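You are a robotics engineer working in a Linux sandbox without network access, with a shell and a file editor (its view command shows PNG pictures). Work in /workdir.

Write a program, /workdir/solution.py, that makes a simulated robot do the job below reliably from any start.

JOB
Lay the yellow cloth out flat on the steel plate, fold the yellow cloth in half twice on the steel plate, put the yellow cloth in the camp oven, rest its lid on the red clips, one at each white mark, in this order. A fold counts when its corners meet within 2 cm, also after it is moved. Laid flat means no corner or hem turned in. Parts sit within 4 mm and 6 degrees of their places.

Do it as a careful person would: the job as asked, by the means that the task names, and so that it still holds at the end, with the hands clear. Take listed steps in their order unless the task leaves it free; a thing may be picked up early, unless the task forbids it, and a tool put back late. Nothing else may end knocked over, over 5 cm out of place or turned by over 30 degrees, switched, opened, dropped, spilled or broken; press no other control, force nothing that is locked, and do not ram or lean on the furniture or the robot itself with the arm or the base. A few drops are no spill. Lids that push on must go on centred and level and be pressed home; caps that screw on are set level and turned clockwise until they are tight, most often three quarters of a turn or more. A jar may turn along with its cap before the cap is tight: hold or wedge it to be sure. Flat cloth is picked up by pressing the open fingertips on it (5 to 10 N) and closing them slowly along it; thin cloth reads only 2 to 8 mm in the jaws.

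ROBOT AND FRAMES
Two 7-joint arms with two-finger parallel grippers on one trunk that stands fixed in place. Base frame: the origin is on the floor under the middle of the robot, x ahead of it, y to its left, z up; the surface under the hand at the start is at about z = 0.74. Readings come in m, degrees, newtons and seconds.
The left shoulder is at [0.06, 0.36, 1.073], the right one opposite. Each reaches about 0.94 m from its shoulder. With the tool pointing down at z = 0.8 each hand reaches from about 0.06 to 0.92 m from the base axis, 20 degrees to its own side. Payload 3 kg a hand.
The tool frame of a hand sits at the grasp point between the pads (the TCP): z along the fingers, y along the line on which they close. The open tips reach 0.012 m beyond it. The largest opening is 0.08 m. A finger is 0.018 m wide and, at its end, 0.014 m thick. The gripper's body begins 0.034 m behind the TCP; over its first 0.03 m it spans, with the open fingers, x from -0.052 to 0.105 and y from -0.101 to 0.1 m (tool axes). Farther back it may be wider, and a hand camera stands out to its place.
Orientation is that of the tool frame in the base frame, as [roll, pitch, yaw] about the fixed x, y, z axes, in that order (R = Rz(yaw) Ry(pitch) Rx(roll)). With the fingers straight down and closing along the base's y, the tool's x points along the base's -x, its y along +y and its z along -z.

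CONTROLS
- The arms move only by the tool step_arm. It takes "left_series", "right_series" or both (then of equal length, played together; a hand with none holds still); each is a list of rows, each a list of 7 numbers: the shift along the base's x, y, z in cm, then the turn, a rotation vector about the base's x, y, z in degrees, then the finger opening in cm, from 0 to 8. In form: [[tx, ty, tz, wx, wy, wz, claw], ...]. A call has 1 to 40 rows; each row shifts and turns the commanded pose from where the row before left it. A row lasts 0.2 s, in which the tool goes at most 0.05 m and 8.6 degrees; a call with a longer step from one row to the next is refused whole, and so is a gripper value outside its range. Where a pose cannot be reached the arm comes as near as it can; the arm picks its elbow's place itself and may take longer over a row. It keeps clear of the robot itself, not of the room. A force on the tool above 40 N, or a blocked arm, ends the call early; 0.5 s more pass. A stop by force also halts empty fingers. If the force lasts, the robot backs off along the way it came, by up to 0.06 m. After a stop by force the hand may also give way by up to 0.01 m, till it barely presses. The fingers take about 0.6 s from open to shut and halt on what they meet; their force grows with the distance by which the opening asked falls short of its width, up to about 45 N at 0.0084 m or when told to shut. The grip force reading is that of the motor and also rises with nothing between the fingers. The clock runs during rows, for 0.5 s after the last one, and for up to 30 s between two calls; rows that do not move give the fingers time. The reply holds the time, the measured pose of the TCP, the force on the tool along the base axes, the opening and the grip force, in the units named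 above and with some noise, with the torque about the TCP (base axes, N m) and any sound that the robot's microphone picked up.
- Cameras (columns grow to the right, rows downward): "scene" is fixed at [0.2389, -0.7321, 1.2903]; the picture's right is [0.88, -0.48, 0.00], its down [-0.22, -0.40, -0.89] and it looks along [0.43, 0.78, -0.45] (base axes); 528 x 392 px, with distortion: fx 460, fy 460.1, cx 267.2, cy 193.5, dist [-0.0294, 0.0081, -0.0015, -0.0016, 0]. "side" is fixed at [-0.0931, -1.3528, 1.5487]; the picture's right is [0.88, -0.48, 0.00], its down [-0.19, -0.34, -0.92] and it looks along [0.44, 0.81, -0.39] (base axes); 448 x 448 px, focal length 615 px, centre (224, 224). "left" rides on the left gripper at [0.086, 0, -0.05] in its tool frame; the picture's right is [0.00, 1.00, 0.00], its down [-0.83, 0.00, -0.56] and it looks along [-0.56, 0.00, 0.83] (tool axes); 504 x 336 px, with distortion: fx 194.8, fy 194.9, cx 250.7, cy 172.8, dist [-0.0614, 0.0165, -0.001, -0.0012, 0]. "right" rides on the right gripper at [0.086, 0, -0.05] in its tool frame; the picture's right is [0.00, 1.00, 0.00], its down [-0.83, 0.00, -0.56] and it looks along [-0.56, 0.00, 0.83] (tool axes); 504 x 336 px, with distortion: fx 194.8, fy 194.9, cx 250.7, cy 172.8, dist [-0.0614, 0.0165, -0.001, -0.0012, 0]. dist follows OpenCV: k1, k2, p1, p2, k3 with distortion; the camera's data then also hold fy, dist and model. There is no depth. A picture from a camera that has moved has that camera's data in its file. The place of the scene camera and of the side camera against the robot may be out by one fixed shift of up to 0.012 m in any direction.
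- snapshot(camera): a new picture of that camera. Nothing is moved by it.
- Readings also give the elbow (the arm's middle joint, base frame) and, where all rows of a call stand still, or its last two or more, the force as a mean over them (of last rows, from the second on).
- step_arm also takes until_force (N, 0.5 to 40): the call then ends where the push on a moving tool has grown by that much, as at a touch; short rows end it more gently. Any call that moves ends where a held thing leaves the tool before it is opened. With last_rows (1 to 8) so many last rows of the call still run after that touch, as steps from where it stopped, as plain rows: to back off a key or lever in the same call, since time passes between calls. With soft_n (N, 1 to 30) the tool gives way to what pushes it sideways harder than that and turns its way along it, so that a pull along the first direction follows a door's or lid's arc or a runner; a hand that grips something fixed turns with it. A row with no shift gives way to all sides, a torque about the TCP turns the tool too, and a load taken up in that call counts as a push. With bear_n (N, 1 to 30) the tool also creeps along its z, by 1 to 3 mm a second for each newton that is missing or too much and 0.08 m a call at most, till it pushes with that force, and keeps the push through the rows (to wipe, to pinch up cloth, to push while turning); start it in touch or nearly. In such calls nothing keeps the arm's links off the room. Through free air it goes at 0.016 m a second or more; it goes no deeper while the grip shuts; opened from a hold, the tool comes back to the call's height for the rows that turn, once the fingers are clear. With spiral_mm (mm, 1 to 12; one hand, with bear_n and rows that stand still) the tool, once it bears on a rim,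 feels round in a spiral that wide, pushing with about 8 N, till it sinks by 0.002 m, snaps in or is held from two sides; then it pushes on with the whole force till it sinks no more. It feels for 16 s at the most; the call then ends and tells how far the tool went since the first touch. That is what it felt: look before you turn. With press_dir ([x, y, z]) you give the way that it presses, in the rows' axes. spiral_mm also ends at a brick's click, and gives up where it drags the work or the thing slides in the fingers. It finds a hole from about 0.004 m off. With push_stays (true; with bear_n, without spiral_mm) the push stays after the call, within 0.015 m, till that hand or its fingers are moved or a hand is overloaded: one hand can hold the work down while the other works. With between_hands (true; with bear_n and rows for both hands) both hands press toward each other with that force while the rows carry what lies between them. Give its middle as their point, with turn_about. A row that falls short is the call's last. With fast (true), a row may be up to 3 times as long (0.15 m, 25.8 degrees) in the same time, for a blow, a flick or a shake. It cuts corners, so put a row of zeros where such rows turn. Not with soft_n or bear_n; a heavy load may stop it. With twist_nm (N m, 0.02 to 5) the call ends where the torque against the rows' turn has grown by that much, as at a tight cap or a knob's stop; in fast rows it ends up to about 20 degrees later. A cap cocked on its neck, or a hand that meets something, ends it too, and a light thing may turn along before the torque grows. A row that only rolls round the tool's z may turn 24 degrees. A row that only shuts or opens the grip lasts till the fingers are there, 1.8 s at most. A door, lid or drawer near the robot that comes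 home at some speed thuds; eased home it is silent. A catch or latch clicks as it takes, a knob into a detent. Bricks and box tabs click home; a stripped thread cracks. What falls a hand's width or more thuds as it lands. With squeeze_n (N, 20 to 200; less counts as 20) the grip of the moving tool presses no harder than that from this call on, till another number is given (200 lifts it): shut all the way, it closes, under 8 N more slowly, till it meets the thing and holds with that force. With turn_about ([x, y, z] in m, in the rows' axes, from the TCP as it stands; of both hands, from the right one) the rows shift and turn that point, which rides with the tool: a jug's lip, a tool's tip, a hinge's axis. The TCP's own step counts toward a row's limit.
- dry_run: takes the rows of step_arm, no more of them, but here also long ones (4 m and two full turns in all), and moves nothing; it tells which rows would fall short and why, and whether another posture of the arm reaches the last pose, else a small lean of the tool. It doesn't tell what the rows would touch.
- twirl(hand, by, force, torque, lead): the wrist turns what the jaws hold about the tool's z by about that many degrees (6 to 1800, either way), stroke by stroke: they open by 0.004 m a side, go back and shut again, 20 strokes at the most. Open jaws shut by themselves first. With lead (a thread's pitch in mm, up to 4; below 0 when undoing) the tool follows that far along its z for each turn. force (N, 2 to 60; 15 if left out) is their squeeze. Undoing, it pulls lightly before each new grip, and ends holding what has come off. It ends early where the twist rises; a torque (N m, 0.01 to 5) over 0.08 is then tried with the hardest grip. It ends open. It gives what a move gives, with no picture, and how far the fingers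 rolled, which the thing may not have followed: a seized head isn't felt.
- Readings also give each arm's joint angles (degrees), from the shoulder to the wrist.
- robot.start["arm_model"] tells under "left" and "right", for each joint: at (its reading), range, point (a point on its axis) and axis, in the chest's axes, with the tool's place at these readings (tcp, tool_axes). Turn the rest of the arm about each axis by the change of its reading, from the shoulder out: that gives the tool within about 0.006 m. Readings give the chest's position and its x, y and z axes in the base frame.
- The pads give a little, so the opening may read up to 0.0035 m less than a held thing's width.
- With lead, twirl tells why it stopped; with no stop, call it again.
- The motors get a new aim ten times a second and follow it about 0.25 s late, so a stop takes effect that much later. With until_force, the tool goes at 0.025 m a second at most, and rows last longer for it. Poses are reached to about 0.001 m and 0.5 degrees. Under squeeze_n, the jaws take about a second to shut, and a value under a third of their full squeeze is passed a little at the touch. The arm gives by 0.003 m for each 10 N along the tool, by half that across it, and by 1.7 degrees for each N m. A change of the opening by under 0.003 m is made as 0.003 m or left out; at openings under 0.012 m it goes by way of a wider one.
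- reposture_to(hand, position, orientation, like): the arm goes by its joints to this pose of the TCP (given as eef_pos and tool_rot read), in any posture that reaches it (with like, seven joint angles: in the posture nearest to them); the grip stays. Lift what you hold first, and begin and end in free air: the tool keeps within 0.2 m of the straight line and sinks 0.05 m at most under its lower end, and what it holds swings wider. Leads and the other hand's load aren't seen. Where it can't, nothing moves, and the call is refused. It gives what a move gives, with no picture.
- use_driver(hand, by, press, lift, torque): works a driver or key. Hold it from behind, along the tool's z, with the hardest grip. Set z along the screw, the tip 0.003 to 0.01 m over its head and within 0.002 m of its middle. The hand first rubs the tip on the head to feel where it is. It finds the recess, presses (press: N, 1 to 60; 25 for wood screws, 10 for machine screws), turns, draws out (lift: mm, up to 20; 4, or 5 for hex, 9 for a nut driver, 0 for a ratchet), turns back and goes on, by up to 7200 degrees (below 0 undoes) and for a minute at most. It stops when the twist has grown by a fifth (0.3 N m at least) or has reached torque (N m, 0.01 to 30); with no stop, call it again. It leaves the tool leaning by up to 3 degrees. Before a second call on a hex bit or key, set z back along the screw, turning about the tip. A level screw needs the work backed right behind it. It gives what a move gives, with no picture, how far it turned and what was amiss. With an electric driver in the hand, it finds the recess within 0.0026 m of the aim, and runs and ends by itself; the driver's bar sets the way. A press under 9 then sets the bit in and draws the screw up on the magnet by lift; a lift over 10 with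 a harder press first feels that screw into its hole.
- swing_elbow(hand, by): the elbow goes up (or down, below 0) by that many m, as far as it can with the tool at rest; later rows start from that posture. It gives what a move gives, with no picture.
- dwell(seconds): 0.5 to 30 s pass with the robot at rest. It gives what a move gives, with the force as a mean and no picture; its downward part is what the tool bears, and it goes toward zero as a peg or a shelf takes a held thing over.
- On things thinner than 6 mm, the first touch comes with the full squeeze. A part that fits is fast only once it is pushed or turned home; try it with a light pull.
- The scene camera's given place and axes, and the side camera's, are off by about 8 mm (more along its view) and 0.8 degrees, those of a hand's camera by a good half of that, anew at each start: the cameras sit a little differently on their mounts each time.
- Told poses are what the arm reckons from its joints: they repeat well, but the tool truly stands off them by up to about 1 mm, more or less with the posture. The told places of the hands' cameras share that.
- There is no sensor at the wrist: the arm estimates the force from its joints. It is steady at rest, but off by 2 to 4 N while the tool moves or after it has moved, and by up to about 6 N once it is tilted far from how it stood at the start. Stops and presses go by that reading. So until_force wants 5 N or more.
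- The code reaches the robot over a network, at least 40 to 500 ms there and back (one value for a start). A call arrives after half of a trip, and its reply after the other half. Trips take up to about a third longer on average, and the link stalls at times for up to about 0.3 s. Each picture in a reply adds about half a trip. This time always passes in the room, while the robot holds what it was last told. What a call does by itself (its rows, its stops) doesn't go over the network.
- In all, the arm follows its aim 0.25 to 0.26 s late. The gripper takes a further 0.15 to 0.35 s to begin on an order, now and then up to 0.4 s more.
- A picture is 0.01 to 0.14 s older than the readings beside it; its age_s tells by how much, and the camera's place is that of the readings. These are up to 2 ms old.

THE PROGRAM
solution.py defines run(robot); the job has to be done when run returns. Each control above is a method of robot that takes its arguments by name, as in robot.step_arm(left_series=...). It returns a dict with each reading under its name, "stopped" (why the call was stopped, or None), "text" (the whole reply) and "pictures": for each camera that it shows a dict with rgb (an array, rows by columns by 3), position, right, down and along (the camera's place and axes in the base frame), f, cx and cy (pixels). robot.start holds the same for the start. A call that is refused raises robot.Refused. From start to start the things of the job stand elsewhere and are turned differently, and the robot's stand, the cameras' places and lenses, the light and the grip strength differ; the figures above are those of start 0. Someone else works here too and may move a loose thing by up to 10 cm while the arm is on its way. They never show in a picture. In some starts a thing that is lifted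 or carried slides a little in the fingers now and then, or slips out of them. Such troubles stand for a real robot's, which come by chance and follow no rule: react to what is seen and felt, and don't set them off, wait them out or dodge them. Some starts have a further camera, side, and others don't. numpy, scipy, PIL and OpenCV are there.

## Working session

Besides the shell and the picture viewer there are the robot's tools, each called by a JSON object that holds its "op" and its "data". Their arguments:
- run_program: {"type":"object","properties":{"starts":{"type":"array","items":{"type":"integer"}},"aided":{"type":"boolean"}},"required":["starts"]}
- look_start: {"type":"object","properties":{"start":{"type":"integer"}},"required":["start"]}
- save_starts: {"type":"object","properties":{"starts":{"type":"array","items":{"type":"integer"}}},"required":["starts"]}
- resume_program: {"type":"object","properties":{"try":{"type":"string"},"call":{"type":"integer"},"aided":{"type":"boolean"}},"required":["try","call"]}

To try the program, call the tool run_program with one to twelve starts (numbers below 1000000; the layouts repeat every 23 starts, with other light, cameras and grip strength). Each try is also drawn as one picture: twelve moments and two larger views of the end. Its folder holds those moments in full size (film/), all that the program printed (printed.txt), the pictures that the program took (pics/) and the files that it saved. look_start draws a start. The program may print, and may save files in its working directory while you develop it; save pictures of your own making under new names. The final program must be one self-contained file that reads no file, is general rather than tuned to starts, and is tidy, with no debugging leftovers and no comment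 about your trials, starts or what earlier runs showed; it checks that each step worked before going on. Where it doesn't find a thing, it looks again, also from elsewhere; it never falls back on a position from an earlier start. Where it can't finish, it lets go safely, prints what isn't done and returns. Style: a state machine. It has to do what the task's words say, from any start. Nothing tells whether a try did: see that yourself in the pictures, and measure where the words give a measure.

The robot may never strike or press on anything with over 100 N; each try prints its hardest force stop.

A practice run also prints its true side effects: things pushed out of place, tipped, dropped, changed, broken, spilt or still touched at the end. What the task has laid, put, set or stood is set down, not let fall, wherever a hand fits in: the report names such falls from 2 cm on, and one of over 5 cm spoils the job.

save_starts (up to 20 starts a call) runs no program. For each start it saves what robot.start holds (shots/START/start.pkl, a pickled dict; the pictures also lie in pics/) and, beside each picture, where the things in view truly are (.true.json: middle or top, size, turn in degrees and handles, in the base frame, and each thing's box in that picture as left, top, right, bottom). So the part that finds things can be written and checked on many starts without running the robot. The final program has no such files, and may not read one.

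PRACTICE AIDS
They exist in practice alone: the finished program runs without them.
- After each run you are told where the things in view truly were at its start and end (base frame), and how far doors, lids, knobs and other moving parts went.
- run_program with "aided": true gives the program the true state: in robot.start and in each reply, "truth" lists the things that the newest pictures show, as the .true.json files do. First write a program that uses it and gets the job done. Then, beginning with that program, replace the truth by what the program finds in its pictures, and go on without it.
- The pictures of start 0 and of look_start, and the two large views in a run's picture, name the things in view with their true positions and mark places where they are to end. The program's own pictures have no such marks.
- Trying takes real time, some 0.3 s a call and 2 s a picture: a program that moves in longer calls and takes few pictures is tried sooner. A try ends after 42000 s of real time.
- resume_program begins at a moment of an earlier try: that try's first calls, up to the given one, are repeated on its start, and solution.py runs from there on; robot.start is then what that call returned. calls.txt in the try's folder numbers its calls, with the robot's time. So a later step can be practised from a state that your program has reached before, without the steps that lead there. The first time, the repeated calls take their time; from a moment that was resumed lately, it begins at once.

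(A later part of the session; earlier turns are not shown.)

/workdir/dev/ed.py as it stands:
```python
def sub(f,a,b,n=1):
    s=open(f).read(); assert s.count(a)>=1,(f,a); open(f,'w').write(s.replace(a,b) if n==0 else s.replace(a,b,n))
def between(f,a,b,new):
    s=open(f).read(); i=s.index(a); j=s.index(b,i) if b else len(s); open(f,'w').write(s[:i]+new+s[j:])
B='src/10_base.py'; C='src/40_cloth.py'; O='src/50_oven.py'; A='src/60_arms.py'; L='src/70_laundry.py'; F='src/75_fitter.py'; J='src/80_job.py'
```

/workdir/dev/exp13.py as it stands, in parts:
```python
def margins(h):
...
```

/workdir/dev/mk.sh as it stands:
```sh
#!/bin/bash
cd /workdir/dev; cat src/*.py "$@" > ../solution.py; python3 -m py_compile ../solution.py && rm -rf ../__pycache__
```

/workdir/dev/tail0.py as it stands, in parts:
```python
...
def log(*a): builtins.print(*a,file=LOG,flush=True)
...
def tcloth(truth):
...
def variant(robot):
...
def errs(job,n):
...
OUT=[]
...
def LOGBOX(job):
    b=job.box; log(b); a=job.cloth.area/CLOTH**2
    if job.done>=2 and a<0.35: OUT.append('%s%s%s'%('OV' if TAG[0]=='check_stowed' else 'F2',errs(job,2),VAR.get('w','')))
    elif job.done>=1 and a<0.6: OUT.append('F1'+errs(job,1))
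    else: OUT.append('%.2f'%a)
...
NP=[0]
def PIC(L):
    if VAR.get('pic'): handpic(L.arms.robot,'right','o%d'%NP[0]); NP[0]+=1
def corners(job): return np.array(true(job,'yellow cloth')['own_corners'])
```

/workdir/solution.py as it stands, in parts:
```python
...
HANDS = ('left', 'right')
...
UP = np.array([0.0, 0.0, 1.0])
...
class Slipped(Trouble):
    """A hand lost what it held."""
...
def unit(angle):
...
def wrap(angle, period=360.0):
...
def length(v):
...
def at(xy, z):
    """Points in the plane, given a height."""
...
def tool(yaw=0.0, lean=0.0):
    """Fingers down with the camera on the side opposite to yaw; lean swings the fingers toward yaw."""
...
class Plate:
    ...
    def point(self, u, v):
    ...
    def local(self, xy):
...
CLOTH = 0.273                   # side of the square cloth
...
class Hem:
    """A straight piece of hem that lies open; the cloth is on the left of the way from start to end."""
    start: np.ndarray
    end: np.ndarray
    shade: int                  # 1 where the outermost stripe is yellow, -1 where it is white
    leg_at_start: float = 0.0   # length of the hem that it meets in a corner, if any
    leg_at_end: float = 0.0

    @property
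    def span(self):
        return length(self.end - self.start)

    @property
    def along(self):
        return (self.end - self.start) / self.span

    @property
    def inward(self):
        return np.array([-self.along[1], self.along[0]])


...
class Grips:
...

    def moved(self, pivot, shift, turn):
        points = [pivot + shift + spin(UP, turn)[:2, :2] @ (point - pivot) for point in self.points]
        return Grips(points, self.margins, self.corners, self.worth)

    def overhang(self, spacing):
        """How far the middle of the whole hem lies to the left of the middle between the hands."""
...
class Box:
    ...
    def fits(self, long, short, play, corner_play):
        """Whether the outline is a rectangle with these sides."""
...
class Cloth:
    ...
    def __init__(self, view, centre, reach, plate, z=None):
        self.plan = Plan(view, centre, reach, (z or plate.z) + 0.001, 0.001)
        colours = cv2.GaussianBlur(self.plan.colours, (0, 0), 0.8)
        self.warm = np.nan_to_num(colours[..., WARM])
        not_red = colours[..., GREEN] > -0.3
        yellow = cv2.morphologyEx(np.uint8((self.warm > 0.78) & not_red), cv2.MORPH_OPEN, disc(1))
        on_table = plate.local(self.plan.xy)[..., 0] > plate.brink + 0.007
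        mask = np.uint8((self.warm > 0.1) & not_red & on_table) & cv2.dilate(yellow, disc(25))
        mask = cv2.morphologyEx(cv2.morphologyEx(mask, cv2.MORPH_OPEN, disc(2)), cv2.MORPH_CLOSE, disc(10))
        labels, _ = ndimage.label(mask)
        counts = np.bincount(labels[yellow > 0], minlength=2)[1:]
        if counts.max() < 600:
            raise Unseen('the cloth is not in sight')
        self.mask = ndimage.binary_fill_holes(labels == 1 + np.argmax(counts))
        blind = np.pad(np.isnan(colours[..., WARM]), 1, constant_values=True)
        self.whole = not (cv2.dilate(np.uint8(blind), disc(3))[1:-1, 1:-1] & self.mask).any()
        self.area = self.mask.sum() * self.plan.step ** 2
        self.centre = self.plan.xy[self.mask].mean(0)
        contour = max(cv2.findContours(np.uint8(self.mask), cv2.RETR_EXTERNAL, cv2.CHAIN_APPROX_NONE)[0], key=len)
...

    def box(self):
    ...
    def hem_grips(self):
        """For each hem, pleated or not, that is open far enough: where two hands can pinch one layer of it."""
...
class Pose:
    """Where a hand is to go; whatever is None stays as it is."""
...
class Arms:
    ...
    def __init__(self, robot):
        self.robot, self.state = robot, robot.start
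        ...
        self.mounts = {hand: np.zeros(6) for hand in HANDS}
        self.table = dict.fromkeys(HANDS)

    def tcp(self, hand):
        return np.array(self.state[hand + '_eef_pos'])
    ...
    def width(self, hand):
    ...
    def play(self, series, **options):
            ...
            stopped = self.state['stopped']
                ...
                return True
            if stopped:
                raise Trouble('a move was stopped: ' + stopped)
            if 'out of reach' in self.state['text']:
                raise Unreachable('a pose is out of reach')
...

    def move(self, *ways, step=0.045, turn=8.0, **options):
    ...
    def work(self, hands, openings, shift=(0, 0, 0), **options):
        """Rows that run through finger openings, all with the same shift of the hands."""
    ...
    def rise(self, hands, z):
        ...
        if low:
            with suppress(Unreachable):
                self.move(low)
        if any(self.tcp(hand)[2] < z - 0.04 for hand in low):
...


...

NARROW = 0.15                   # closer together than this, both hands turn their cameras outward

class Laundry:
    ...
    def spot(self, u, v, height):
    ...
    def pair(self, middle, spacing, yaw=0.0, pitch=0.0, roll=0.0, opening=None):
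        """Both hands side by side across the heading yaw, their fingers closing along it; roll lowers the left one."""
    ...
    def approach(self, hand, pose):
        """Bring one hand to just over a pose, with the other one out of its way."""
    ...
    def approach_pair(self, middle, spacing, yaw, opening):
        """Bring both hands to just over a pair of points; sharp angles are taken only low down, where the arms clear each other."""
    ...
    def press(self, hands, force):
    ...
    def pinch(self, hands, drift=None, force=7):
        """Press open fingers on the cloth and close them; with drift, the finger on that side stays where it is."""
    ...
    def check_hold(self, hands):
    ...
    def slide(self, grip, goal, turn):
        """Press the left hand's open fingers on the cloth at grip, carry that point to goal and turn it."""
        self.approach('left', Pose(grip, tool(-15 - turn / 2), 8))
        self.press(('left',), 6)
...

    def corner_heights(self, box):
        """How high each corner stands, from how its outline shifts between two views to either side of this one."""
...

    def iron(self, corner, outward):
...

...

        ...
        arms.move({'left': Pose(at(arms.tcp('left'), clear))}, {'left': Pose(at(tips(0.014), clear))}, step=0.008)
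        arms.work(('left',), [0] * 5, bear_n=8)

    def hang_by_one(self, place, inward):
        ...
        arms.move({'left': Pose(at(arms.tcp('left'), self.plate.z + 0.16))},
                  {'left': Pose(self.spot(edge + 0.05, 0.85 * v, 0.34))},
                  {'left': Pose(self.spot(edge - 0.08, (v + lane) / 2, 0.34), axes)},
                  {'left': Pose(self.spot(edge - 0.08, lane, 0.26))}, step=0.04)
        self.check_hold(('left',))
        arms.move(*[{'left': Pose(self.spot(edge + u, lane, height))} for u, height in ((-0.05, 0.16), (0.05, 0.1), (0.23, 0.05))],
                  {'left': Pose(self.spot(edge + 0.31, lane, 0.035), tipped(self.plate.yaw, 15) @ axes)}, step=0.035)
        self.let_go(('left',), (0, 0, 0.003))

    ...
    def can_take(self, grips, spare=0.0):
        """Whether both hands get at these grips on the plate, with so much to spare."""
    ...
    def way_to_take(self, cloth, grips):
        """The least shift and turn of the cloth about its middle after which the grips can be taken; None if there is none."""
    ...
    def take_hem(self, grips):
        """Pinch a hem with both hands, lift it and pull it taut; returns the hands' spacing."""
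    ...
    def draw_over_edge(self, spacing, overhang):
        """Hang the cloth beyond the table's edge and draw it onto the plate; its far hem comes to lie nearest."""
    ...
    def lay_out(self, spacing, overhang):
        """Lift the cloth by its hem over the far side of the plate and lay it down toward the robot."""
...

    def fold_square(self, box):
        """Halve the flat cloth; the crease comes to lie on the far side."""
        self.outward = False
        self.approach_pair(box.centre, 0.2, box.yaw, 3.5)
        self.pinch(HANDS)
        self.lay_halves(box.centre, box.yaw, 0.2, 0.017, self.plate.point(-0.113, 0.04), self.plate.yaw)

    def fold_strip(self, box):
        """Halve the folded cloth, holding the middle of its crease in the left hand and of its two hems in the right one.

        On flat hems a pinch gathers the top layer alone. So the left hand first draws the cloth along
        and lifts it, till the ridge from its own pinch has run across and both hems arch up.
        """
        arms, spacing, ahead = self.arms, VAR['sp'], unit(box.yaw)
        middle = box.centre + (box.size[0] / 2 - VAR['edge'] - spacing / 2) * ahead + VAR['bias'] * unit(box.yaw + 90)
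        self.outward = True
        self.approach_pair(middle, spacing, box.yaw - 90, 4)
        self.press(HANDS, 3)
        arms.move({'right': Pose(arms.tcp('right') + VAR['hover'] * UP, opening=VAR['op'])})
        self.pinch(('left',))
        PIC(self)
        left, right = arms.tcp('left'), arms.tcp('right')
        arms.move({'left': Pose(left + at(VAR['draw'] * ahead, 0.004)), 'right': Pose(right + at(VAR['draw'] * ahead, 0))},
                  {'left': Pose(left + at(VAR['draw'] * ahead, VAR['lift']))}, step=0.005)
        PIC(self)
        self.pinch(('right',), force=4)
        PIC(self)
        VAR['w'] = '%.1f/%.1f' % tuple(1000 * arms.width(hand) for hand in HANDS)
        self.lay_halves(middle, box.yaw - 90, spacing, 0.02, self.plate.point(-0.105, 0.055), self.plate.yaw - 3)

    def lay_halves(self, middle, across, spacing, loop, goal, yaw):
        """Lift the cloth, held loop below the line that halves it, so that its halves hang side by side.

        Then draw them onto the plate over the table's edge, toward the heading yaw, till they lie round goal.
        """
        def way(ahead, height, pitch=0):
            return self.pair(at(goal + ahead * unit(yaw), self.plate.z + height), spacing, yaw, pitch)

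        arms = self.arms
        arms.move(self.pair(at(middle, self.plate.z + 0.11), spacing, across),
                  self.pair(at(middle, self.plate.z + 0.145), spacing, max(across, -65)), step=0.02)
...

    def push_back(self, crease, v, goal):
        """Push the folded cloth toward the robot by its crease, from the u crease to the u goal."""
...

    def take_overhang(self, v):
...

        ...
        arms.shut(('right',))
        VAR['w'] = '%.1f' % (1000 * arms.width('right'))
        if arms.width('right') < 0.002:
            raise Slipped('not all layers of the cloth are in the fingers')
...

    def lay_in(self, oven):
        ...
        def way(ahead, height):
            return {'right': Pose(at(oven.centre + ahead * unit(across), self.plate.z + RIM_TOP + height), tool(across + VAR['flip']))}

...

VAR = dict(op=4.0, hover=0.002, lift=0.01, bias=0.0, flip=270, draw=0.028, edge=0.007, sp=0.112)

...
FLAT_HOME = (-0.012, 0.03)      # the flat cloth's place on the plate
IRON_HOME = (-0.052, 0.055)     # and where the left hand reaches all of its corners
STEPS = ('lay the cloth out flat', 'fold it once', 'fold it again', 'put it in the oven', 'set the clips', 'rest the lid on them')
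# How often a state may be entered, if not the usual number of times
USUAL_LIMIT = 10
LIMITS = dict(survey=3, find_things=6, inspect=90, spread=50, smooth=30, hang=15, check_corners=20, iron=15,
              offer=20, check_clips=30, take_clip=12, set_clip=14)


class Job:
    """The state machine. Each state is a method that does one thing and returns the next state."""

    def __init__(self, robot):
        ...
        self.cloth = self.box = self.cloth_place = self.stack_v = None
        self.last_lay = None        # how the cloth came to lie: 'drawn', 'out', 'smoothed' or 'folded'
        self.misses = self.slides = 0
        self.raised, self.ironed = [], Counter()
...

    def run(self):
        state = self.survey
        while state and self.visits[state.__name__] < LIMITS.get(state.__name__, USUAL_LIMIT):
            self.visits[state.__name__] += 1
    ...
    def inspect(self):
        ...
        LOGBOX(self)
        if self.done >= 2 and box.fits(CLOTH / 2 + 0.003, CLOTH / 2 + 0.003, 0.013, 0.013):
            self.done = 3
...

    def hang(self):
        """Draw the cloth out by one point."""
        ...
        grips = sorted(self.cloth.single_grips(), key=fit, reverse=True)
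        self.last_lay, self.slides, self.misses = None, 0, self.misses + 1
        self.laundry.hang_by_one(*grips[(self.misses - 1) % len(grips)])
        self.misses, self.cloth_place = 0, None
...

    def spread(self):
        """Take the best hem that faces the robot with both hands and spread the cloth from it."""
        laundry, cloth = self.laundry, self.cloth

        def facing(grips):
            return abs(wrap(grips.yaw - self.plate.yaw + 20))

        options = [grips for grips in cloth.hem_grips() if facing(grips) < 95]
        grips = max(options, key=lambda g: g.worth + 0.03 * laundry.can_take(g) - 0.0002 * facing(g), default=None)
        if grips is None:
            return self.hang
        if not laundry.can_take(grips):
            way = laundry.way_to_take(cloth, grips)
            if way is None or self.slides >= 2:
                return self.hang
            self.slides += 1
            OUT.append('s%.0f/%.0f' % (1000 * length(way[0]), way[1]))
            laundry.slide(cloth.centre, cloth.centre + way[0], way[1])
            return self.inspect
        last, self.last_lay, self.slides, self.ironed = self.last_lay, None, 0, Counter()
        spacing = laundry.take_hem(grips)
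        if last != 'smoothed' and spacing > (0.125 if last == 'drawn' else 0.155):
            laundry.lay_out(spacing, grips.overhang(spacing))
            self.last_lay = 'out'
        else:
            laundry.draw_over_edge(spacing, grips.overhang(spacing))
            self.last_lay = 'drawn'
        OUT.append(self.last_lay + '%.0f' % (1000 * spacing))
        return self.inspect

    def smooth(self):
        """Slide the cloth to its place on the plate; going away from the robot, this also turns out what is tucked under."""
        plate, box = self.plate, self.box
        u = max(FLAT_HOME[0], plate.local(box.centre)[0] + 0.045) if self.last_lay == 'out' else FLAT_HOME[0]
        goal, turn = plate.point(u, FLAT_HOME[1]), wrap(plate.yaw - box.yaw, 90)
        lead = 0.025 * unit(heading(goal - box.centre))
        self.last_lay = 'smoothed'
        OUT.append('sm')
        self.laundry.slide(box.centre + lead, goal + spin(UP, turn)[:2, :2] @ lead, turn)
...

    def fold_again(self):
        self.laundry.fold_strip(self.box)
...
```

```bash
cd /workdir/dev; rm -rf src_old3; cp -r src src_old3; python3 - <<'E'
from ed import *
sub(C,'''    def moved(self, pivot''','''    @property
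    def whole(self):
        return self.spacing + self.margins.sum() > CLOTH - 0.012

    def moved(self, pivot''')
sub(C,'''        self.area = self.mask.sum()''','''        self.overhangs = plate.local(self.plan.xy[self.mask])[:, 0].min() < plate.brink + 0.009
        self.area = self.mask.sum()''')
sub(A,"        self.table = dict.fromkeys(HANDS)\n","        self.table = dict.fromkeys(HANDS)\n        self.knocks = 0\n")
sub(A,"            if stopped:\n                raise","            if stopped:\n                self.knocks += 1\n                raise")
between(L,"        self.approach('left', Pose(grip, tool(-15","    def corner_heights",'''        start = min(-15, 45 - abs(turn) / 2) - turn / 2
        self.approach('left', Pose(grip, tool(start), 8))
        self.press(('left',), 6)
        goal = at(goal, self.arms.tcp('left')[2])
        self.arms.move({'left': Pose(goal, tool(start + np.clip(turn, -60, 60)))}, {'left': Pose(goal, tool(start + turn))},
                       step=0.008, turn=4, bear_n=6)

''')
sub(L,"        arms.work(('left',), [0] * 5, bear_n=8)","        with suppress(Unreachable):\n            arms.work(('left',), [0] * 5, bear_n=8)")
sub(L,"""                  {'left': Pose(self.spot(edge + 0.05, 0.85 * v, 0.34))},
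                  {'left': Pose(self.spot(edge - 0.08, (v + lane) / 2, 0.34), axes)},
                  {'left': Pose(self.spot(edge - 0.08, lane, 0.26))}, step=0.04)
        self.check_hold(('left',))
        arms.move(*[{'left': Pose(self.spot(edge + u, lane, height))} for u, height in ((-0.05, 0.16), (0.05, 0.1), (0.23, 0.05))],
""","""                  {'left': Pose(self.spot(edge + 0.06, 0.85 * v, 0.34))},
                  {'left': Pose(self.spot(edge + 0.06, 0.35 * v + 0.65 * lane, 0.34), axes)}, step=0.04)
        arms.work(('left',), [0] * 2)
        if arms.width('left') < 0.0015:
            raise Slipped('too little of the cloth is in the fingers')
        arms.move(*[{'left': Pose(self.spot(edge + u, lane, height))}
                    for u, height in ((-0.08, 0.33), (-0.08, 0.26), (-0.05, 0.16), (0.05, 0.1), (0.23, 0.05))],
""")
between(L,"    def fold_square","    def push_back",'''    def fold_square(self, box):
        """Halve the flat cloth; the crease comes to lie on the far side."""
        self.outward = False
        self.approach_pair(box.centre, 0.2, box.yaw, VAR['op1'])
        self.pinch(HANDS, force=VAR['F1'])
        self.lay_halves(box.centre, box.yaw, 0.2, VAR['op1'] / 200, self.plate.point(*STRIP_HOME), self.plate.yaw, VAR['push1'])

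    def fold_strip(self, box):
        arms, spacing, ahead = self.arms, VAR['sp'], unit(box.yaw)
        middle = box.centre + (box.size[0] / 2 - VAR['edge'] - spacing / 2) * ahead
        self.outward = True
        self.approach_pair(middle, spacing, box.yaw - 90, VAR['op'])
        if VAR['mode'] == 'H':
            self.press(HANDS, 3)
            arms.move({'right': Pose(arms.tcp('right') + VAR['hover'] * UP)})
            self.pinch(('left',))
            left, right = arms.tcp('left'), arms.tcp('right')
            arms.move({'left': Pose(left + at(VAR['draw'] * ahead, 0.004)), 'right': Pose(right + at(VAR['draw'] * ahead, 0))},
                      {'left': Pose(left + at(VAR['draw'] * ahead, VAR['lift']))}, step=0.005)
            self.pinch(('right',), force=VAR['F'])
        else:
            self.pinch(HANDS, force=VAR['F'])
        self.lay_halves(middle, box.yaw - 90, spacing, VAR['op'] / 200, self.plate.point(-0.105, 0.055), self.plate.yaw - 3, VAR['push'])

    def lay_halves(self, middle, across, spacing, loop, goal, yaw, push):
        """Lift the cloth, held loop below the line that halves it, so that its halves hang side by side.

        Then draw them onto the plate over the table's edge, toward the heading yaw, till they lie round goal.
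        """
        def way(ahead, height, pitch=0):
            return self.pair(at(goal + ahead * unit(yaw), self.plate.z + height), spacing, yaw, pitch)

        arms = self.arms
        PIC(self, 'pinch')
        arms.move(self.pair(at(middle, self.plate.z + 0.11), spacing, across),
                  self.pair(at(middle, self.plate.z + 0.145), spacing, max(across, -65)), way(0, 0.17), step=0.02)
        edge = (self.plate.brink - self.plate.local(goal)[0]) / np.cos(np.radians(yaw - self.plate.yaw))
        self.check_hold(HANDS)
        PIC(self, 'hang')
        arms.move(way(edge - 0.055, 0.165), way(edge - 0.055, 0.06), step=0.025)
        crease = CLOTH / 4 - loop
        arms.move(way(edge + 0.03, 0.05), way(crease - 0.022, 0.04, 5), way(crease, 0.026, 5), step=0.02)
        PIC(self, 'laid')
        arms.work(HANDS, [1, 2, 3, 3])
        arms.move(way(crease + push, 0.028, 5), way(crease + push, 0.05, 5), step=0.012)

''')
between(L,"VAR = dict(op",None,"VAR = dict(op1=3.5, F1=7, push1=0.028, mode='P', op=6.0, F=10, push=0.028, hover=0.003, lift=0.012, draw=0.028, edge=0.007, sp=0.112)\n\n")
sub(L,"across + VAR['flip']","across + 270")
sub(L,"        VAR['w'] = '%.1f' % (1000 * arms.width('right'))\n","")
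sub(L,"NARROW = 0.15 ","STRIP_HOME = (-0.113, 0.04)     # the place on the plate of the cloth folded once\nNARROW = 0.15 ")
# job
sub(J,"STEPS = (","TURNTABLE = (-0.04, 0.045)      # and where it can be turned right round\nSTEPS = (")
sub(J,"# how the cloth came to lie: 'drawn', 'out', 'smoothed' or 'folded'","# how the cloth came to lie: 'drawn', 'out', 'smoothed', 'curled' or 'folded'")
sub(J,"self.misses = self.slides = 0","self.misses = self.slides = self.draws = 0")
sub(J,"LIMITS.get(state.__name__, USUAL_LIMIT):","LIMITS.get(state.__name__, USUAL_LIMIT) and self.arms.knocks < MOST_KNOCKS:")
sub(J,"USUAL_LIMIT = 10\n","USUAL_LIMIT = 10\n")
sub(J,"\n\nclass Job:","MOST_KNOCKS = 6                 # unforeseen stops by force after which the job is given up\n\n\nclass Job:")
sub(J,"set_clip=14)\n","set_clip=14)\n")
between(J,"        if self.done >= 2 and box.fits(CLOTH / 2","    def hang(self)",'''        if self.done >= 2 and self.cloth.overhangs:
            return self.draw_in
        if self.done >= 2 and box.fits(CLOTH / 2 + 0.003, CLOTH / 2 + 0.003, 0.013, 0.013):
            self.done = 3
            return self.draw_oven if self.oven_start is None else self.offer
        if self.done in (1, 2) and box.size[0] < box.size[1] and box.fits(CLOTH, CLOTH / 2, 0.017, (0.016, 0.01, 0.01, 0.016)):
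            self.done = 2
            home = length(box.centre - plate.point(*STRIP_HOME)) < 0.018 and -2.5 < box.yaw - plate.yaw < 7
            return self.fold_again if home else self.square_strip
        self.done, share = 0, self.cloth.area / CLOTH ** 2
        if not on_plate:
            return self.hang
        if self.last_lay != 'curled' and box.fits(CLOTH, CLOTH, 0.0125, 0.025):
            home = length(box.centre - plate.point(*FLAT_HOME)) < 0.02 and abs(wrap(box.yaw - plate.yaw, 90)) < 5
            return self.check_corners if home else self.smooth
        if self.last_lay == 'out' and share > 0.85:
            return self.smooth
        return self.unfold if self.last_lay in ('drawn', 'out') and share < 0.57 else self.spread

''')
sub(J,"        self.last_lay, self.slides, self.misses = None, 0, self.misses + 1\n","        self.last_lay, self.slides, self.draws, self.misses = None, 0, 0, self.misses + 1\n")
sub(J,"        self.last_lay = None\n        OUT.append('unfold')","        self.last_lay, self.slides, self.draws = None, 0, 0\n        OUT.append('unfold')")
between(J,"    def spread(self)","    def smooth(self)",'''    def spread(self):
        """Take the best hem with both hands and spread the cloth from it; if need be, first slide that hem toward the robot.

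        A flap that runs across the held hem stays as it is, so a whole hem is best; and a
        hem at the side is preferred where the near one has brought no gain.
        """
        laundry, cloth = self.laundry, self.cloth
        stuck = not self.slides and (self.last_lay == 'smoothed' or self.draws >= 2)

        def askew(grips):
            return wrap(self.plate.yaw - 15 - grips.yaw)

        def worth(grips):
            return (grips.worth + 0.12 * grips.whole + 0.085 * (stuck and 50 < abs(askew(grips)) < 130)
                    + 0.03 * laundry.can_take(grips) - (0.0006 if self.slides else 0.00025) * abs(askew(grips)))

        grips = max((grips for grips in cloth.hem_grips() if self.slides < 4 or laundry.can_take(grips)), key=worth, default=None)
        if grips is None:
            return self.hang
        if not laundry.can_take(grips):
            way = laundry.way_to_take(cloth, grips) if abs(askew(grips)) < 65 else None
            shift, turn = way or (self.plate.point(*TURNTABLE) - cloth.centre, askew(grips))
            self.slides += 1
            OUT.append('s%.0f' % turn)
            laundry.slide(cloth.centre, cloth.centre + shift, turn)
            return self.inspect
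        last, self.last_lay, self.slides, self.ironed = self.last_lay, None, 0, Counter()
        spacing = laundry.take_hem(grips)
        if last not in ('smoothed', 'curled') and spacing > (0.125 if last == 'drawn' else 0.155):
            laundry.lay_out(spacing, grips.overhang(spacing))
            self.last_lay, self.draws = 'out', 0
        else:
            laundry.draw_over_edge(spacing, grips.overhang(spacing))
            self.last_lay, self.draws = 'drawn', self.draws + 1
        OUT.append(self.last_lay[0] + '%.0f' % (1000 * spacing))
        return self.inspect

''')
sub(J,"            self.last_lay = 'smoothed'\n            return self.spread","            self.last_lay = 'curled'\n            return self.spread")
sub(J,"    def fold_again(self):",'''    def square_strip(self):
        """Slide the cloth, folded once, to where both hands get at it."""
        OUT.append('sq')
        self.laundry.slide(self.box.centre, self.plate.point(*STRIP_HOME), self.plate.yaw + 2 - self.box.yaw)
        return self.inspect

    def draw_in(self):
        """Slide the folded cloth away from the table's edge."""
        OUT.append('in')
        self.laundry.slide(self.cloth.centre, self.cloth.centre + 0.05 * unit(self.plate.yaw), 0)
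        return self.inspect

    def fold_again(self):''')
# dev hooks
between('tail0.py',"def PIC(L):","def corners(job)",'''def PIC(L,tag):
    a=L.arms
    if tag=='pinch': VAR['w']='%.1f/%.1f'%tuple(1000*a.width(h) for h in HANDS); log('STEP pinch',VAR['w'])
    elif VAR.get('pic'):
        log('STEP',tag,tcloth(a.robot.snapshot(camera='scene').get('truth')))
''')
sub('tail0.py',"OUT.append('F1'+errs(job,1))","OUT.append('F1'+errs(job,1)+VAR.get('w',''))")
E
cat > exp37.py <<'E'
_print=print
def print(*a): log(*a)
V1=[dict(op1=3.5,F1=7),dict(op1=6,F1=10)]
V2=[dict(mode='P',op=6,F=10,push=0.028),dict(mode='P',op=6.6,F=10,push=0.03),dict(mode='H',op=6,F=8,push=0.028)]
class Cyc(Job):
    n1=n2=0
    def fold_once(self):
        i=(self.k+self.n1)%len(V1); self.n1+=1; VAR.update(V1[i]); log('FOLD1',i,V1[i]); OUT.append('a%d'%i); return Job.fold_once(self)
    def fold_again(self):
        i=(self.k//2+self.n2)%len(V2); self.n2+=1; VAR.update(V2[i]); log('FOLD2',i,V2[i]); OUT.append('b%d'%i); return Job.fold_again(self)
    def draw_oven(self):
        self.done=0
        return self.spread if self.arms.state['t']<TMAX-150 else None
    def inspect(self):
        return Job.inspect(self) if self.arms.state['t']<TMAX or self.done else None
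TMAX=1300
def run(robot):
    job=Cyc(robot); job.k=variant(robot); VAR['pic']=1
    try: job.run()
    except Exception: log(traceback.format_exc()); OUT.append('CRASH')
    log('OUT',*OUT)
E
./mk.sh tail0.py exp37.py; python3 undefined.py ../solution.py; head -3 ../runs/096_start9/log.txt | cut -c1-100
```

```text
undefined set()
unused {'scene', 'clipstate', 'pop', 'restore', 'handpic', '_print', 'NP'}
VAR dict(run='068_start9',op=3.5,F=7,way=[(51,26,5),(51,26,5,3),(75,27,10),(95,28,15)])
plate Plate(centre=array([0.76525427, 0.08558678]), yaw=np.float64(-0.14170899942260573), half=array
  248.0 l(621 -5 878) q-23/-47/11 y-179 w79.8 F(-1 -0 1) r(562 -263 987) q-31/22/45 y-90 w50.4 F(0 0
```

{"op": "run_program", "data": {"starts": [11,12,13,14,15,16,17,18,19,20,21,22], "aided": true}}

```text
start 11: the program ran to its end; ended at 1331 s after 741 calls; force stops 0; side effects: none; picture: runs/097_start11/film.png
truly, at the start (base frame, m): yellow cloth middle [0.676, 0.537, 0.759], its own corners [[0.672, 0.545, 0.741], [0.682, 0.451, 0.746], [0.697, 0.455, 0.763], [0.602, 0.611, 0.741]], 29% lying open; steel plate top [0.765, 0.085, 0.74], turned -90.0 degrees; oven top [0.811, -0.261, 0.766], turned -90.0 degrees; camp oven middle [0.811, -0.261, 0.786], turned -90.0 degrees; rim clip middle [0.617, -0.127, 0.76], turned -97.0 degrees; rim clip middle [0.61, -0.181, 0.76], turned -97.0 degrees; rim clip middle [0.603, -0.234, 0.76], turned -97.0 degrees; rim clip middle [0.596, -0.288, 0.76], turned -97.0 degrees; rim clip middle [0.589, -0.342, 0.76], turned -97.0 degrees; camp oven lid middle [0.919, 0.459, 0.766], turned -94.0 degrees; clip board middle [0.603, -0.234, 0.752], turned -97.0 degrees
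truly, at the end (base frame, m): yellow cloth middle [0.744, 0.094, 0.745], its own corners [[0.731, 0.282, 0.741], [0.64, 0.032, 0.741], [0.773, -0.079, 0.741], [0.812, 0.04, 0.741]], 51% lying open; steel plate top [0.765, 0.085, 0.74], turned -90.0 degrees; oven top [0.811, -0.261, 0.766], turned -90.0 degrees; camp oven middle [0.811, -0.261, 0.786], turned -90.0 degrees; rim clip middle [0.617, -0.127, 0.76], turned -97.0 degrees; rim clip middle [0.61, -0.181, 0.76], turned -97.0 degrees; rim clip middle [0.603, -0.234, 0.76], turned -97.0 degrees; rim clip middle [0.596, -0.288, 0.76], turned -97.0 degrees; rim clip middle [0.589, -0.342, 0.76], turned -97.0 degrees; camp oven lid middle [0.919, 0.459, 0.766], turned -94.0 degrees; clip board middle [0.603, -0.234, 0.752], turned -97.0 degrees

start 12: the program ran to its end; ended at 1329 s after 739 calls; force stops 0; side effects: none; picture: runs/097_start12/film.png
truly, at the start (base frame, m): yellow cloth middle [0.676, 0.537, 0.759], its own corners [[0.672, 0.545, 0.741], [0.682, 0.451, 0.746], [0.697, 0.455, 0.763], [0.602, 0.611, 0.741]], 29% lying open; steel plate top [0.765, 0.085, 0.74], turned -90.0 degrees; oven top [0.817, -0.255, 0.766], turned -98.0 degrees; camp oven middle [0.817, -0.255, 0.786], turned -98.0 degrees; rim clip middle [0.587, -0.128, 0.76], turned -86.0 degrees; rim clip middle [0.591, -0.182, 0.76], turned -86.0 degrees; rim clip middle [0.595, -0.236, 0.76], turned -86.0 degrees; rim clip middle [0.599, -0.289, 0.76], turned -86.0 degrees; rim clip middle [0.603, -0.343, 0.76], turned -86.0 degrees; camp oven lid middle [0.934, 0.462, 0.766], turned -73.0 degrees; clip board middle [0.595, -0.236, 0.752], turned -86.0 degrees
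truly, at the end (base frame, m): yellow cloth middle [0.644, 0.188, 0.747], its own corners [[0.686, 0.321, 0.741], [0.678, 0.057, 0.745], [0.735, 0.062, 0.747], [0.675, 0.326, 0.741]], 46% lying open; steel plate top [0.765, 0.085, 0.74], turned -90.0 degrees; oven top [0.817, -0.255, 0.766], turned -98.0 degrees; camp oven middle [0.817, -0.255, 0.786], turned -98.0 degrees; rim clip middle [0.587, -0.128, 0.76], turned -86.0 degrees; rim clip middle [0.591, -0.182, 0.76], turned -86.0 degrees; rim clip middle [0.595, -0.236, 0.76], turned -86.0 degrees; rim clip middle [0.599, -0.289, 0.76], turned -86.0 degrees; rim clip middle [0.603, -0.343, 0.76], turned -86.0 degrees; camp oven lid middle [0.934, 0.462, 0.766], turned -73.0 degrees; clip board middle [0.595, -0.236, 0.752], turned -86.0 degrees

start 13: the program ran to its end; ended at 1309 s after 767 calls; force stops 0; side effects: none; picture: runs/097_start13/film.png
truly, at the start (base frame, m): yellow cloth middle [0.676, 0.537, 0.759], its own corners [[0.672, 0.545, 0.741], [0.682, 0.451, 0.746], [0.697, 0.455, 0.763], [0.602, 0.611, 0.741]], 29% lying open; steel plate top [0.765, 0.085, 0.74], turned -90.0 degrees; oven top [0.81, -0.257, 0.766], turned -94.0 degrees; camp oven middle [0.81, -0.257, 0.786], turned -94.0 degrees; rim clip middle [0.605, -0.111, 0.76], turned -90.0 degrees; rim clip middle [0.605, -0.165, 0.76], turned -90.0 degrees; rim clip middle [0.605, -0.219, 0.76], turned -90.0 degrees; rim clip middle [0.605, -0.273, 0.76], turned -90.0 degrees; rim clip middle [0.605, -0.327, 0.76], turned -90.0 degrees; camp oven lid middle [0.943, 0.469, 0.766], turned -90.0 degrees; clip board middle [0.605, -0.219, 0.752], turned -90.0 degrees
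truly, at the end (base frame, m): yellow cloth middle [0.712, 0.141, 0.742], its own corners [[0.58, 0.002, 0.742], [0.844, 0.013, 0.75], [0.845, 0.28, 0.744], [0.598, 0.269, 0.741]], 96% lying open; steel plate top [0.765, 0.085, 0.74], turned -90.0 degrees; oven top [0.81, -0.257, 0.766], turned -94.0 degrees; camp oven middle [0.81, -0.257, 0.786], turned -94.0 degrees; rim clip middle [0.605, -0.111, 0.76], turned -90.0 degrees; rim clip middle [0.605, -0.165, 0.76], turned -90.0 degrees; rim clip middle [0.605, -0.219, 0.76], turned -90.0 degrees; rim clip middle [0.605, -0.273, 0.76], turned -90.0 degrees; rim clip middle [0.605, -0.327, 0.76], turned -90.0 degrees; camp oven lid middle [0.943, 0.469, 0.766], turned -90.0 degrees; clip board middle [0.605, -0.219, 0.752], turned -90.0 degrees

start 14: the program ran to its end; ended at 1318 s after 687 calls; force stops 0; side effects: none; picture: runs/097_start14/film.png
truly, at the start (base frame, m): yellow cloth middle [0.676, 0.537, 0.759], its own corners [[0.672, 0.545, 0.741], [0.682, 0.451, 0.746], [0.697, 0.455, 0.763], [0.602, 0.611, 0.741]], 29% lying open; steel plate top [0.765, 0.085, 0.74], turned -90.0 degrees; oven top [0.819, -0.235, 0.766], turned -89.0 degrees; camp oven middle [0.819, -0.235, 0.786], turned -89.0 degrees; rim clip middle [0.623, -0.123, 0.76], turned -93.0 degrees; rim clip middle [0.62, -0.176, 0.76], turned -93.0 degrees; rim clip middle [0.617, -0.23, 0.76], turned -93.0 degrees; rim clip middle [0.615, -0.284, 0.76], turned -93.0 degrees; rim clip middle [0.612, -0.338, 0.76], turned -93.0 degrees; camp oven lid middle [0.929, 0.455, 0.766], turned -92.0 degrees; clip board middle [0.617, -0.23, 0.752], turned -93.0 degrees
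truly, at the end (base frame, m): yellow cloth middle [0.752, 0.113, 0.743], its own corners [[0.881, -0.024, 0.741], [0.88, 0.243, 0.75], [0.617, 0.239, 0.754], [0.623, -0.022, 0.746]], 94% lying open; steel plate top [0.765, 0.085, 0.74], turned -90.0 degrees; oven top [0.819, -0.235, 0.766], turned -89.0 degrees; camp oven middle [0.819, -0.235, 0.786], turned -89.0 degrees; rim clip middle [0.623, -0.123, 0.76], turned -93.0 degrees; rim clip middle [0.62, -0.176, 0.76], turned -93.0 degrees; rim clip middle [0.617, -0.23, 0.76], turned -93.0 degrees; rim clip middle [0.615, -0.284, 0.76], turned -93.0 degrees; rim clip middle [0.612, -0.338, 0.76], turned -93.0 degrees; camp oven lid middle [0.929, 0.455, 0.766], turned -92.0 degrees; clip board middle [0.617, -0.23, 0.752], turned -93.0 degrees

start 15: the program ran to its end; ended at 1313 s after 789 calls; force stops 0; side effects: none; picture: runs/097_start15/film.png
truly, at the start (base frame, m): yellow cloth middle [0.676, 0.537, 0.759], its own corners [[0.672, 0.545, 0.741], [0.682, 0.451, 0.746], [0.697, 0.455, 0.763], [0.602, 0.611, 0.741]], 29% lying open; steel plate top [0.765, 0.085, 0.74], turned -90.0 degrees; oven top [0.831, -0.201, 0.766], turned -82.0 degrees; camp oven middle [0.831, -0.201, 0.786], turned -82.0 degrees; rim clip middle [0.615, -0.111, 0.76], turned -86.0 degrees; rim clip middle [0.618, -0.165, 0.76], turned -86.0 degrees; rim clip middle [0.622, -0.218, 0.76], turned -86.0 degrees; rim clip middle [0.626, -0.272, 0.76], turned -86.0 degrees; rim clip middle [0.63, -0.326, 0.76], turned -86.0 degrees; camp oven lid middle [0.917, 0.45, 0.766], turned -80.0 degrees; clip board middle [0.622, -0.218, 0.752], turned -86.0 degrees
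truly, at the end (base frame, m): yellow cloth middle [0.725, 0.126, 0.744], its own corners [[0.857, 0.26, 0.741], [0.859, 0.019, 0.741], [0.587, -0.002, 0.746], [0.584, 0.23, 0.741]], 85% lying open; steel plate top [0.765, 0.085, 0.74], turned -90.0 degrees; oven top [0.831, -0.201, 0.766], turned -82.0 degrees; camp oven middle [0.831, -0.201, 0.786], turned -82.0 degrees; rim clip middle [0.615, -0.111, 0.76], turned -86.0 degrees; rim clip middle [0.618, -0.165, 0.76], turned -86.0 degrees; rim clip middle [0.622, -0.218, 0.76], turned -86.0 degrees; rim clip middle [0.626, -0.272, 0.76], turned -86.0 degrees; rim clip middle [0.63, -0.326, 0.76], turned -86.0 degrees; camp oven lid middle [0.917, 0.45, 0.766], turned -80.0 degrees; clip board middle [0.622, -0.218, 0.752], turned -86.0 degrees

start 16: the program ran to its end; ended at 1325 s after 617 calls; force stops 0; side effects: none; picture: runs/097_start16/film.png
truly, at the start (base frame, m): yellow cloth middle [0.676, 0.537, 0.759], its own corners [[0.672, 0.545, 0.741], [0.682, 0.451, 0.746], [0.697, 0.455, 0.763], [0.602, 0.611, 0.741]], 29% lying open; steel plate top [0.765, 0.085, 0.74], turned -90.0 degrees; oven top [0.821, -0.274, 0.766], turned -89.0 degrees; camp oven middle [0.821, -0.274, 0.786], turned -89.0 degrees; rim clip middle [0.62, -0.116, 0.76], turned -88.0 degrees; rim clip middle [0.622, -0.17, 0.76], turned -88.0 degrees; rim clip middle [0.624, -0.224, 0.76], turned -88.0 degrees; rim clip middle [0.626, -0.278, 0.76], turned -88.0 degrees; rim clip middle [0.628, -0.332, 0.76], turned -88.0 degrees; camp oven lid middle [0.933, 0.465, 0.766], turned -87.0 degrees; clip board middle [0.624, -0.224, 0.752], turned -88.0 degrees
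truly, at the end (base frame, m): yellow cloth middle [0.712, 0.106, 0.742], its own corners [[0.846, 0.245, 0.744], [0.578, 0.239, 0.743], [0.572, -0.028, 0.741], [0.842, -0.027, 0.749]], 98% lying open; steel plate top [0.765, 0.085, 0.74], turned -90.0 degrees; oven top [0.821, -0.274, 0.766], turned -89.0 degrees; camp oven middle [0.821, -0.274, 0.786], turned -89.0 degrees; rim clip middle [0.62, -0.116, 0.76], turned -88.0 degrees; rim clip middle [0.622, -0.17, 0.76], turned -88.0 degrees; rim clip middle [0.624, -0.224, 0.76], turned -88.0 degrees; rim clip middle [0.626, -0.278, 0.76], turned -88.0 degrees; rim clip middle [0.628, -0.332, 0.76], turned -88.0 degrees; camp oven lid middle [0.933, 0.465, 0.766], turned -87.0 degrees; clip board middle [0.624, -0.224, 0.752], turned -88.0 degrees

start 17: the program ran to its end; ended at 1424 s after 745 calls; force stops 0; side effects: none; picture: runs/097_start17/film.png
truly, at the start (base frame, m): yellow cloth middle [0.676, 0.537, 0.759], its own corners [[0.672, 0.545, 0.741], [0.682, 0.451, 0.746], [0.697, 0.455, 0.763], [0.602, 0.611, 0.741]], 29% lying open; steel plate top [0.765, 0.085, 0.74], turned -90.0 degrees; oven top [0.828, -0.233, 0.766], turned -83.0 degrees; camp oven middle [0.828, -0.233, 0.786], turned -83.0 degrees; rim clip middle [0.603, -0.116, 0.76], turned -84.0 degrees; rim clip middle [0.609, -0.17, 0.76], turned -84.0 degrees; rim clip middle [0.615, -0.223, 0.76], turned -84.0 degrees; rim clip middle [0.621, -0.277, 0.76], turned -84.0 degrees; rim clip middle [0.627, -0.331, 0.76], turned -84.0 degrees; camp oven lid middle [0.952, 0.46, 0.766], turned -106.0 degrees; clip board middle [0.615, -0.223, 0.752], turned -84.0 degrees
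truly, at the end (base frame, m): yellow cloth middle [0.66, 0.136, 0.745], its own corners [[0.586, 0.069, 0.747], [0.589, 0.081, 0.744], [0.586, 0.096, 0.741], [0.604, 0.065, 0.741]], 27% lying open; steel plate top [0.765, 0.085, 0.74], turned -90.0 degrees; oven top [0.828, -0.233, 0.766], turned -83.0 degrees; camp oven middle [0.828, -0.233, 0.786], turned -83.0 degrees; rim clip middle [0.603, -0.116, 0.76], turned -84.0 degrees; rim clip middle [0.609, -0.17, 0.76], turned -84.0 degrees; rim clip middle [0.615, -0.223, 0.76], turned -84.0 degrees; rim clip middle [0.621, -0.277, 0.76], turned -84.0 degrees; rim clip middle [0.627, -0.331, 0.76], turned -84.0 degrees; camp oven lid middle [0.952, 0.46, 0.766], turned -106.0 degrees; clip board middle [0.615, -0.223, 0.752], turned -84.0 degrees

start 18: the program ran to its end; ended at 1314 s after 723 calls; force stops 4, the hardest at 59 N; side effects: ov cloth on the floor; picture: runs/097_start18/film.png
truly, at the start (base frame, m): yellow cloth middle [0.676, 0.537, 0.759], its own corners [[0.672, 0.545, 0.741], [0.682, 0.451, 0.746], [0.697, 0.455, 0.763], [0.602, 0.611, 0.741]], 29% lying open; steel plate top [0.765, 0.085, 0.74], turned -90.0 degrees; oven top [0.819, -0.227, 0.766], turned -99.0 degrees; camp oven middle [0.819, -0.227, 0.786], turned -99.0 degrees; rim clip middle [0.599, -0.128, 0.76], turned -90.0 degrees; rim clip middle [0.598, -0.182, 0.76], turned -90.0 degrees; rim clip middle [0.598, -0.236, 0.76], turned -90.0 degrees; rim clip middle [0.598, -0.29, 0.76], turned -90.0 degrees; rim clip middle [0.598, -0.344, 0.76], turned -90.0 degrees; camp oven lid middle [0.933, 0.456, 0.766], turned -83.0 degrees; clip board middle [0.598, -0.236, 0.752], turned -90.0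 degrees
truly, at the end (base frame, m): yellow cloth middle [0.542, 0.183, 0.011], its own corners [[0.402, 0.176, 0.001], [0.628, 0.064, 0.001], [0.601, 0.206, 0.029], [0.572, 0.204, 0.011]], 43% lying open; steel plate top [0.765, 0.085, 0.74], turned -90.0 degrees; oven top [0.819, -0.227, 0.766], turned -99.0 degrees; camp oven middle [0.819, -0.227, 0.786], turned -99.0 degrees; rim clip middle [0.599, -0.128, 0.76], turned -90.0 degrees; rim clip middle [0.598, -0.182, 0.76], turned -90.0 degrees; rim clip middle [0.598, -0.236, 0.76], turned -90.0 degrees; rim clip middle [0.598, -0.29, 0.76], turned -90.0 degrees; rim clip middle [0.598, -0.344, 0.76], turned -90.0 degrees; camp oven lid middle [0.933, 0.456, 0.766], turned -83.0 degrees; clip board middle [0.598, -0.236, 0.752], turned -90.0 degrees

start 19: the program ran to its end; ended at 1431 s after 696 calls; force stops 0; side effects: none; picture: runs/097_start19/film.png
truly, at the start (base frame, m): yellow cloth middle [0.676, 0.537, 0.759], its own corners [[0.672, 0.545, 0.741], [0.682, 0.451, 0.746], [0.697, 0.455, 0.763], [0.602, 0.611, 0.741]], 29% lying open; steel plate top [0.765, 0.085, 0.74], turned -90.0 degrees; oven top [0.843, -0.197, 0.766], turned -85.0 degrees; camp oven middle [0.843, -0.197, 0.786], turned -85.0 degrees; rim clip middle [0.621, -0.13, 0.76], turned -96.0 degrees; rim clip middle [0.615, -0.184, 0.76], turned -96.0 degrees; rim clip middle [0.609, -0.238, 0.76], turned -96.0 degrees; rim clip middle [0.603, -0.291, 0.76], turned -96.0 degrees; rim clip middle [0.597, -0.345, 0.76], turned -96.0 degrees; camp oven lid middle [0.91, 0.46, 0.766], turned -97.0 degrees; clip board middle [0.609, -0.238, 0.752], turned -96.0 degrees
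truly, at the end (base frame, m): yellow cloth middle [0.671, 0.132, 0.746], its own corners [[0.621, 0.058, 0.742], [0.613, 0.061, 0.745], [0.593, 0.078, 0.741], [0.609, 0.073, 0.755]], 26% lying open; steel plate top [0.765, 0.085, 0.74], turned -90.0 degrees; oven top [0.843, -0.197, 0.766], turned -85.0 degrees; camp oven middle [0.843, -0.197, 0.786], turned -85.0 degrees; rim clip middle [0.621, -0.13, 0.76], turned -96.0 degrees; rim clip middle [0.615, -0.184, 0.76], turned -96.0 degrees; rim clip middle [0.609, -0.238, 0.76], turned -96.0 degrees; rim clip middle [0.603, -0.291, 0.76], turned -96.0 degrees; rim clip middle [0.597, -0.345, 0.76], turned -96.0 degrees; camp oven lid middle [0.91, 0.46, 0.766], turned -97.0 degrees; clip board middle [0.609, -0.238, 0.752], turned -96.0 degrees

start 20: the program ran to its end; ended at 1326 s after 764 calls; force stops 0; side effects: none; picture: runs/097_start20/film.png
truly, at the start (base frame, m): yellow cloth middle [0.676, 0.537, 0.759], its own corners [[0.671, 0.546, 0.741], [0.682, 0.451, 0.746], [0.697, 0.456, 0.763], [0.602, 0.611, 0.741]], 29% lying open; steel plate top [0.765, 0.085, 0.74], turned -90.0 degrees; oven top [0.816, -0.201, 0.766], turned -81.0 degrees; camp oven middle [0.816, -0.201, 0.786], turned -81.0 degrees; rim clip middle [0.605, -0.128, 0.76], turned -89.0 degrees; rim clip middle [0.605, -0.182, 0.76], turned -89.0 degrees; rim clip middle [0.606, -0.236, 0.76], turned -89.0 degrees; rim clip middle [0.607, -0.29, 0.76], turned -89.0 degrees; rim clip middle [0.608, -0.344, 0.76], turned -89.0 degrees; camp oven lid middle [0.924, 0.457, 0.766], turned -85.0 degrees; clip board middle [0.606, -0.236, 0.752], turned -89.0 degrees
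truly, at the end (base frame, m): yellow cloth middle [0.663, 0.133, 0.745], its own corners [[0.599, 0.071, 0.741], [0.591, 0.074, 0.745], [0.588, 0.076, 0.741], [0.593, 0.074, 0.741]], 26% lying open; steel plate top [0.765, 0.085, 0.74], turned -90.0 degrees; oven top [0.816, -0.201, 0.766], turned -81.0 degrees; camp oven middle [0.816, -0.201, 0.786], turned -81.0 degrees; rim clip middle [0.605, -0.128, 0.76], turned -89.0 degrees; rim clip middle [0.605, -0.182, 0.76], turned -89.0 degrees; rim clip middle [0.606, -0.236, 0.76], turned -89.0 degrees; rim clip middle [0.607, -0.29, 0.76], turned -89.0 degrees; rim clip middle [0.608, -0.344, 0.76], turned -89.0 degrees; camp oven lid middle [0.924, 0.457, 0.766], turned -85.0 degrees; clip board middle [0.606, -0.236, 0.752], turned -89.0 degrees

start 21: the program ran to its end; ended at 1314 s after 690 calls; force stops 0; side effects: none; picture: runs/097_start21/film.png
truly, at the start (base frame, m): yellow cloth middle [0.676, 0.537, 0.759], its own corners [[0.671, 0.546, 0.741], [0.682, 0.451, 0.746], [0.697, 0.456, 0.763], [0.602, 0.611, 0.741]], 29% lying open; steel plate top [0.765, 0.085, 0.74], turned -90.0 degrees; oven top [0.805, -0.227, 0.766], turned -91.0 degrees; camp oven middle [0.805, -0.227, 0.786], turned -91.0 degrees; rim clip middle [0.615, -0.127, 0.76], turned -93.0 degrees; rim clip middle [0.612, -0.181, 0.76], turned -93.0 degrees; rim clip middle [0.609, -0.235, 0.76], turned -93.0 degrees; rim clip middle [0.607, -0.289, 0.76], turned -93.0 degrees; rim clip middle [0.604, -0.342, 0.76], turned -93.0 degrees; camp oven lid middle [0.949, 0.467, 0.766], turned -82.0 degrees; clip board middle [0.609, -0.235, 0.752], turned -93.0 degrees
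truly, at the end (base frame, m): yellow cloth middle [0.757, 0.116, 0.743], its own corners [[0.888, -0.022, 0.741], [0.887, 0.247, 0.741], [0.622, 0.253, 0.741], [0.625, -0.02, 0.741]], 95% lying open; steel plate top [0.765, 0.085, 0.74], turned -90.0 degrees; oven top [0.805, -0.227, 0.766], turned -91.0 degrees; camp oven middle [0.805, -0.227, 0.786], turned -91.0 degrees; rim clip middle [0.615, -0.127, 0.76], turned -93.0 degrees; rim clip middle [0.612, -0.181, 0.76], turned -93.0 degrees; rim clip middle [0.609, -0.235, 0.76], turned -93.0 degrees; rim clip middle [0.607, -0.289, 0.76], turned -93.0 degrees; rim clip middle [0.604, -0.342, 0.76], turned -93.0 degrees; camp oven lid middle [0.949, 0.467, 0.766], turned -82.0 degrees; clip board middle [0.609, -0.235, 0.752], turned -93.0 degrees

start 22: the program ran to its end; ended at 1333 s after 742 calls; force stops 0; side effects: none; picture: runs/097_start22/film.png
truly, at the start (base frame, m): yellow cloth middle [0.676, 0.537, 0.759], its own corners [[0.672, 0.545, 0.741], [0.682, 0.451, 0.746], [0.697, 0.455, 0.763], [0.602, 0.611, 0.741]], 29% lying open; steel plate top [0.765, 0.085, 0.74], turned -90.0 degrees; oven top [0.825, -0.282, 0.766], turned -104.0 degrees; camp oven middle [0.825, -0.282, 0.786], turned -104.0 degrees; rim clip middle [0.597, -0.129, 0.76], turned -90.0 degrees; rim clip middle [0.597, -0.183, 0.76], turned -90.0 degrees; rim clip middle [0.597, -0.237, 0.76], turned -90.0 degrees; rim clip middle [0.597, -0.291, 0.76], turned -90.0 degrees; rim clip middle [0.597, -0.345, 0.76], turned -90.0 degrees; camp oven lid middle [0.906, 0.435, 0.766], turned -86.0 degrees; clip board middle [0.597, -0.237, 0.752], turned -90.0 degrees
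truly, at the end (base frame, m): yellow cloth middle [0.77, 0.125, 0.75], its own corners [[0.878, 0.243, 0.744], [0.734, 0.057, 0.741], [0.598, 0.135, 0.756], [0.742, 0.152, 0.741]], 29% lying open; steel plate top [0.765, 0.085, 0.74], turned -90.0 degrees; oven top [0.825, -0.282, 0.766], turned -104.0 degrees; camp oven middle [0.825, -0.282, 0.786], turned -104.0 degrees; rim clip middle [0.597, -0.129, 0.76], turned -90.0 degrees; rim clip middle [0.597, -0.183, 0.76], turned -90.0 degrees; rim clip middle [0.597, -0.237, 0.76], turned -90.0 degrees; rim clip middle [0.597, -0.291, 0.76], turned -90.0 degrees; rim clip middle [0.597, -0.345, 0.76], turned -90.0 degrees; camp oven lid middle [0.906, 0.435, 0.766], turned -86.0 degrees; clip board middle [0.597, -0.237, 0.752], turned -90.0 degrees
```

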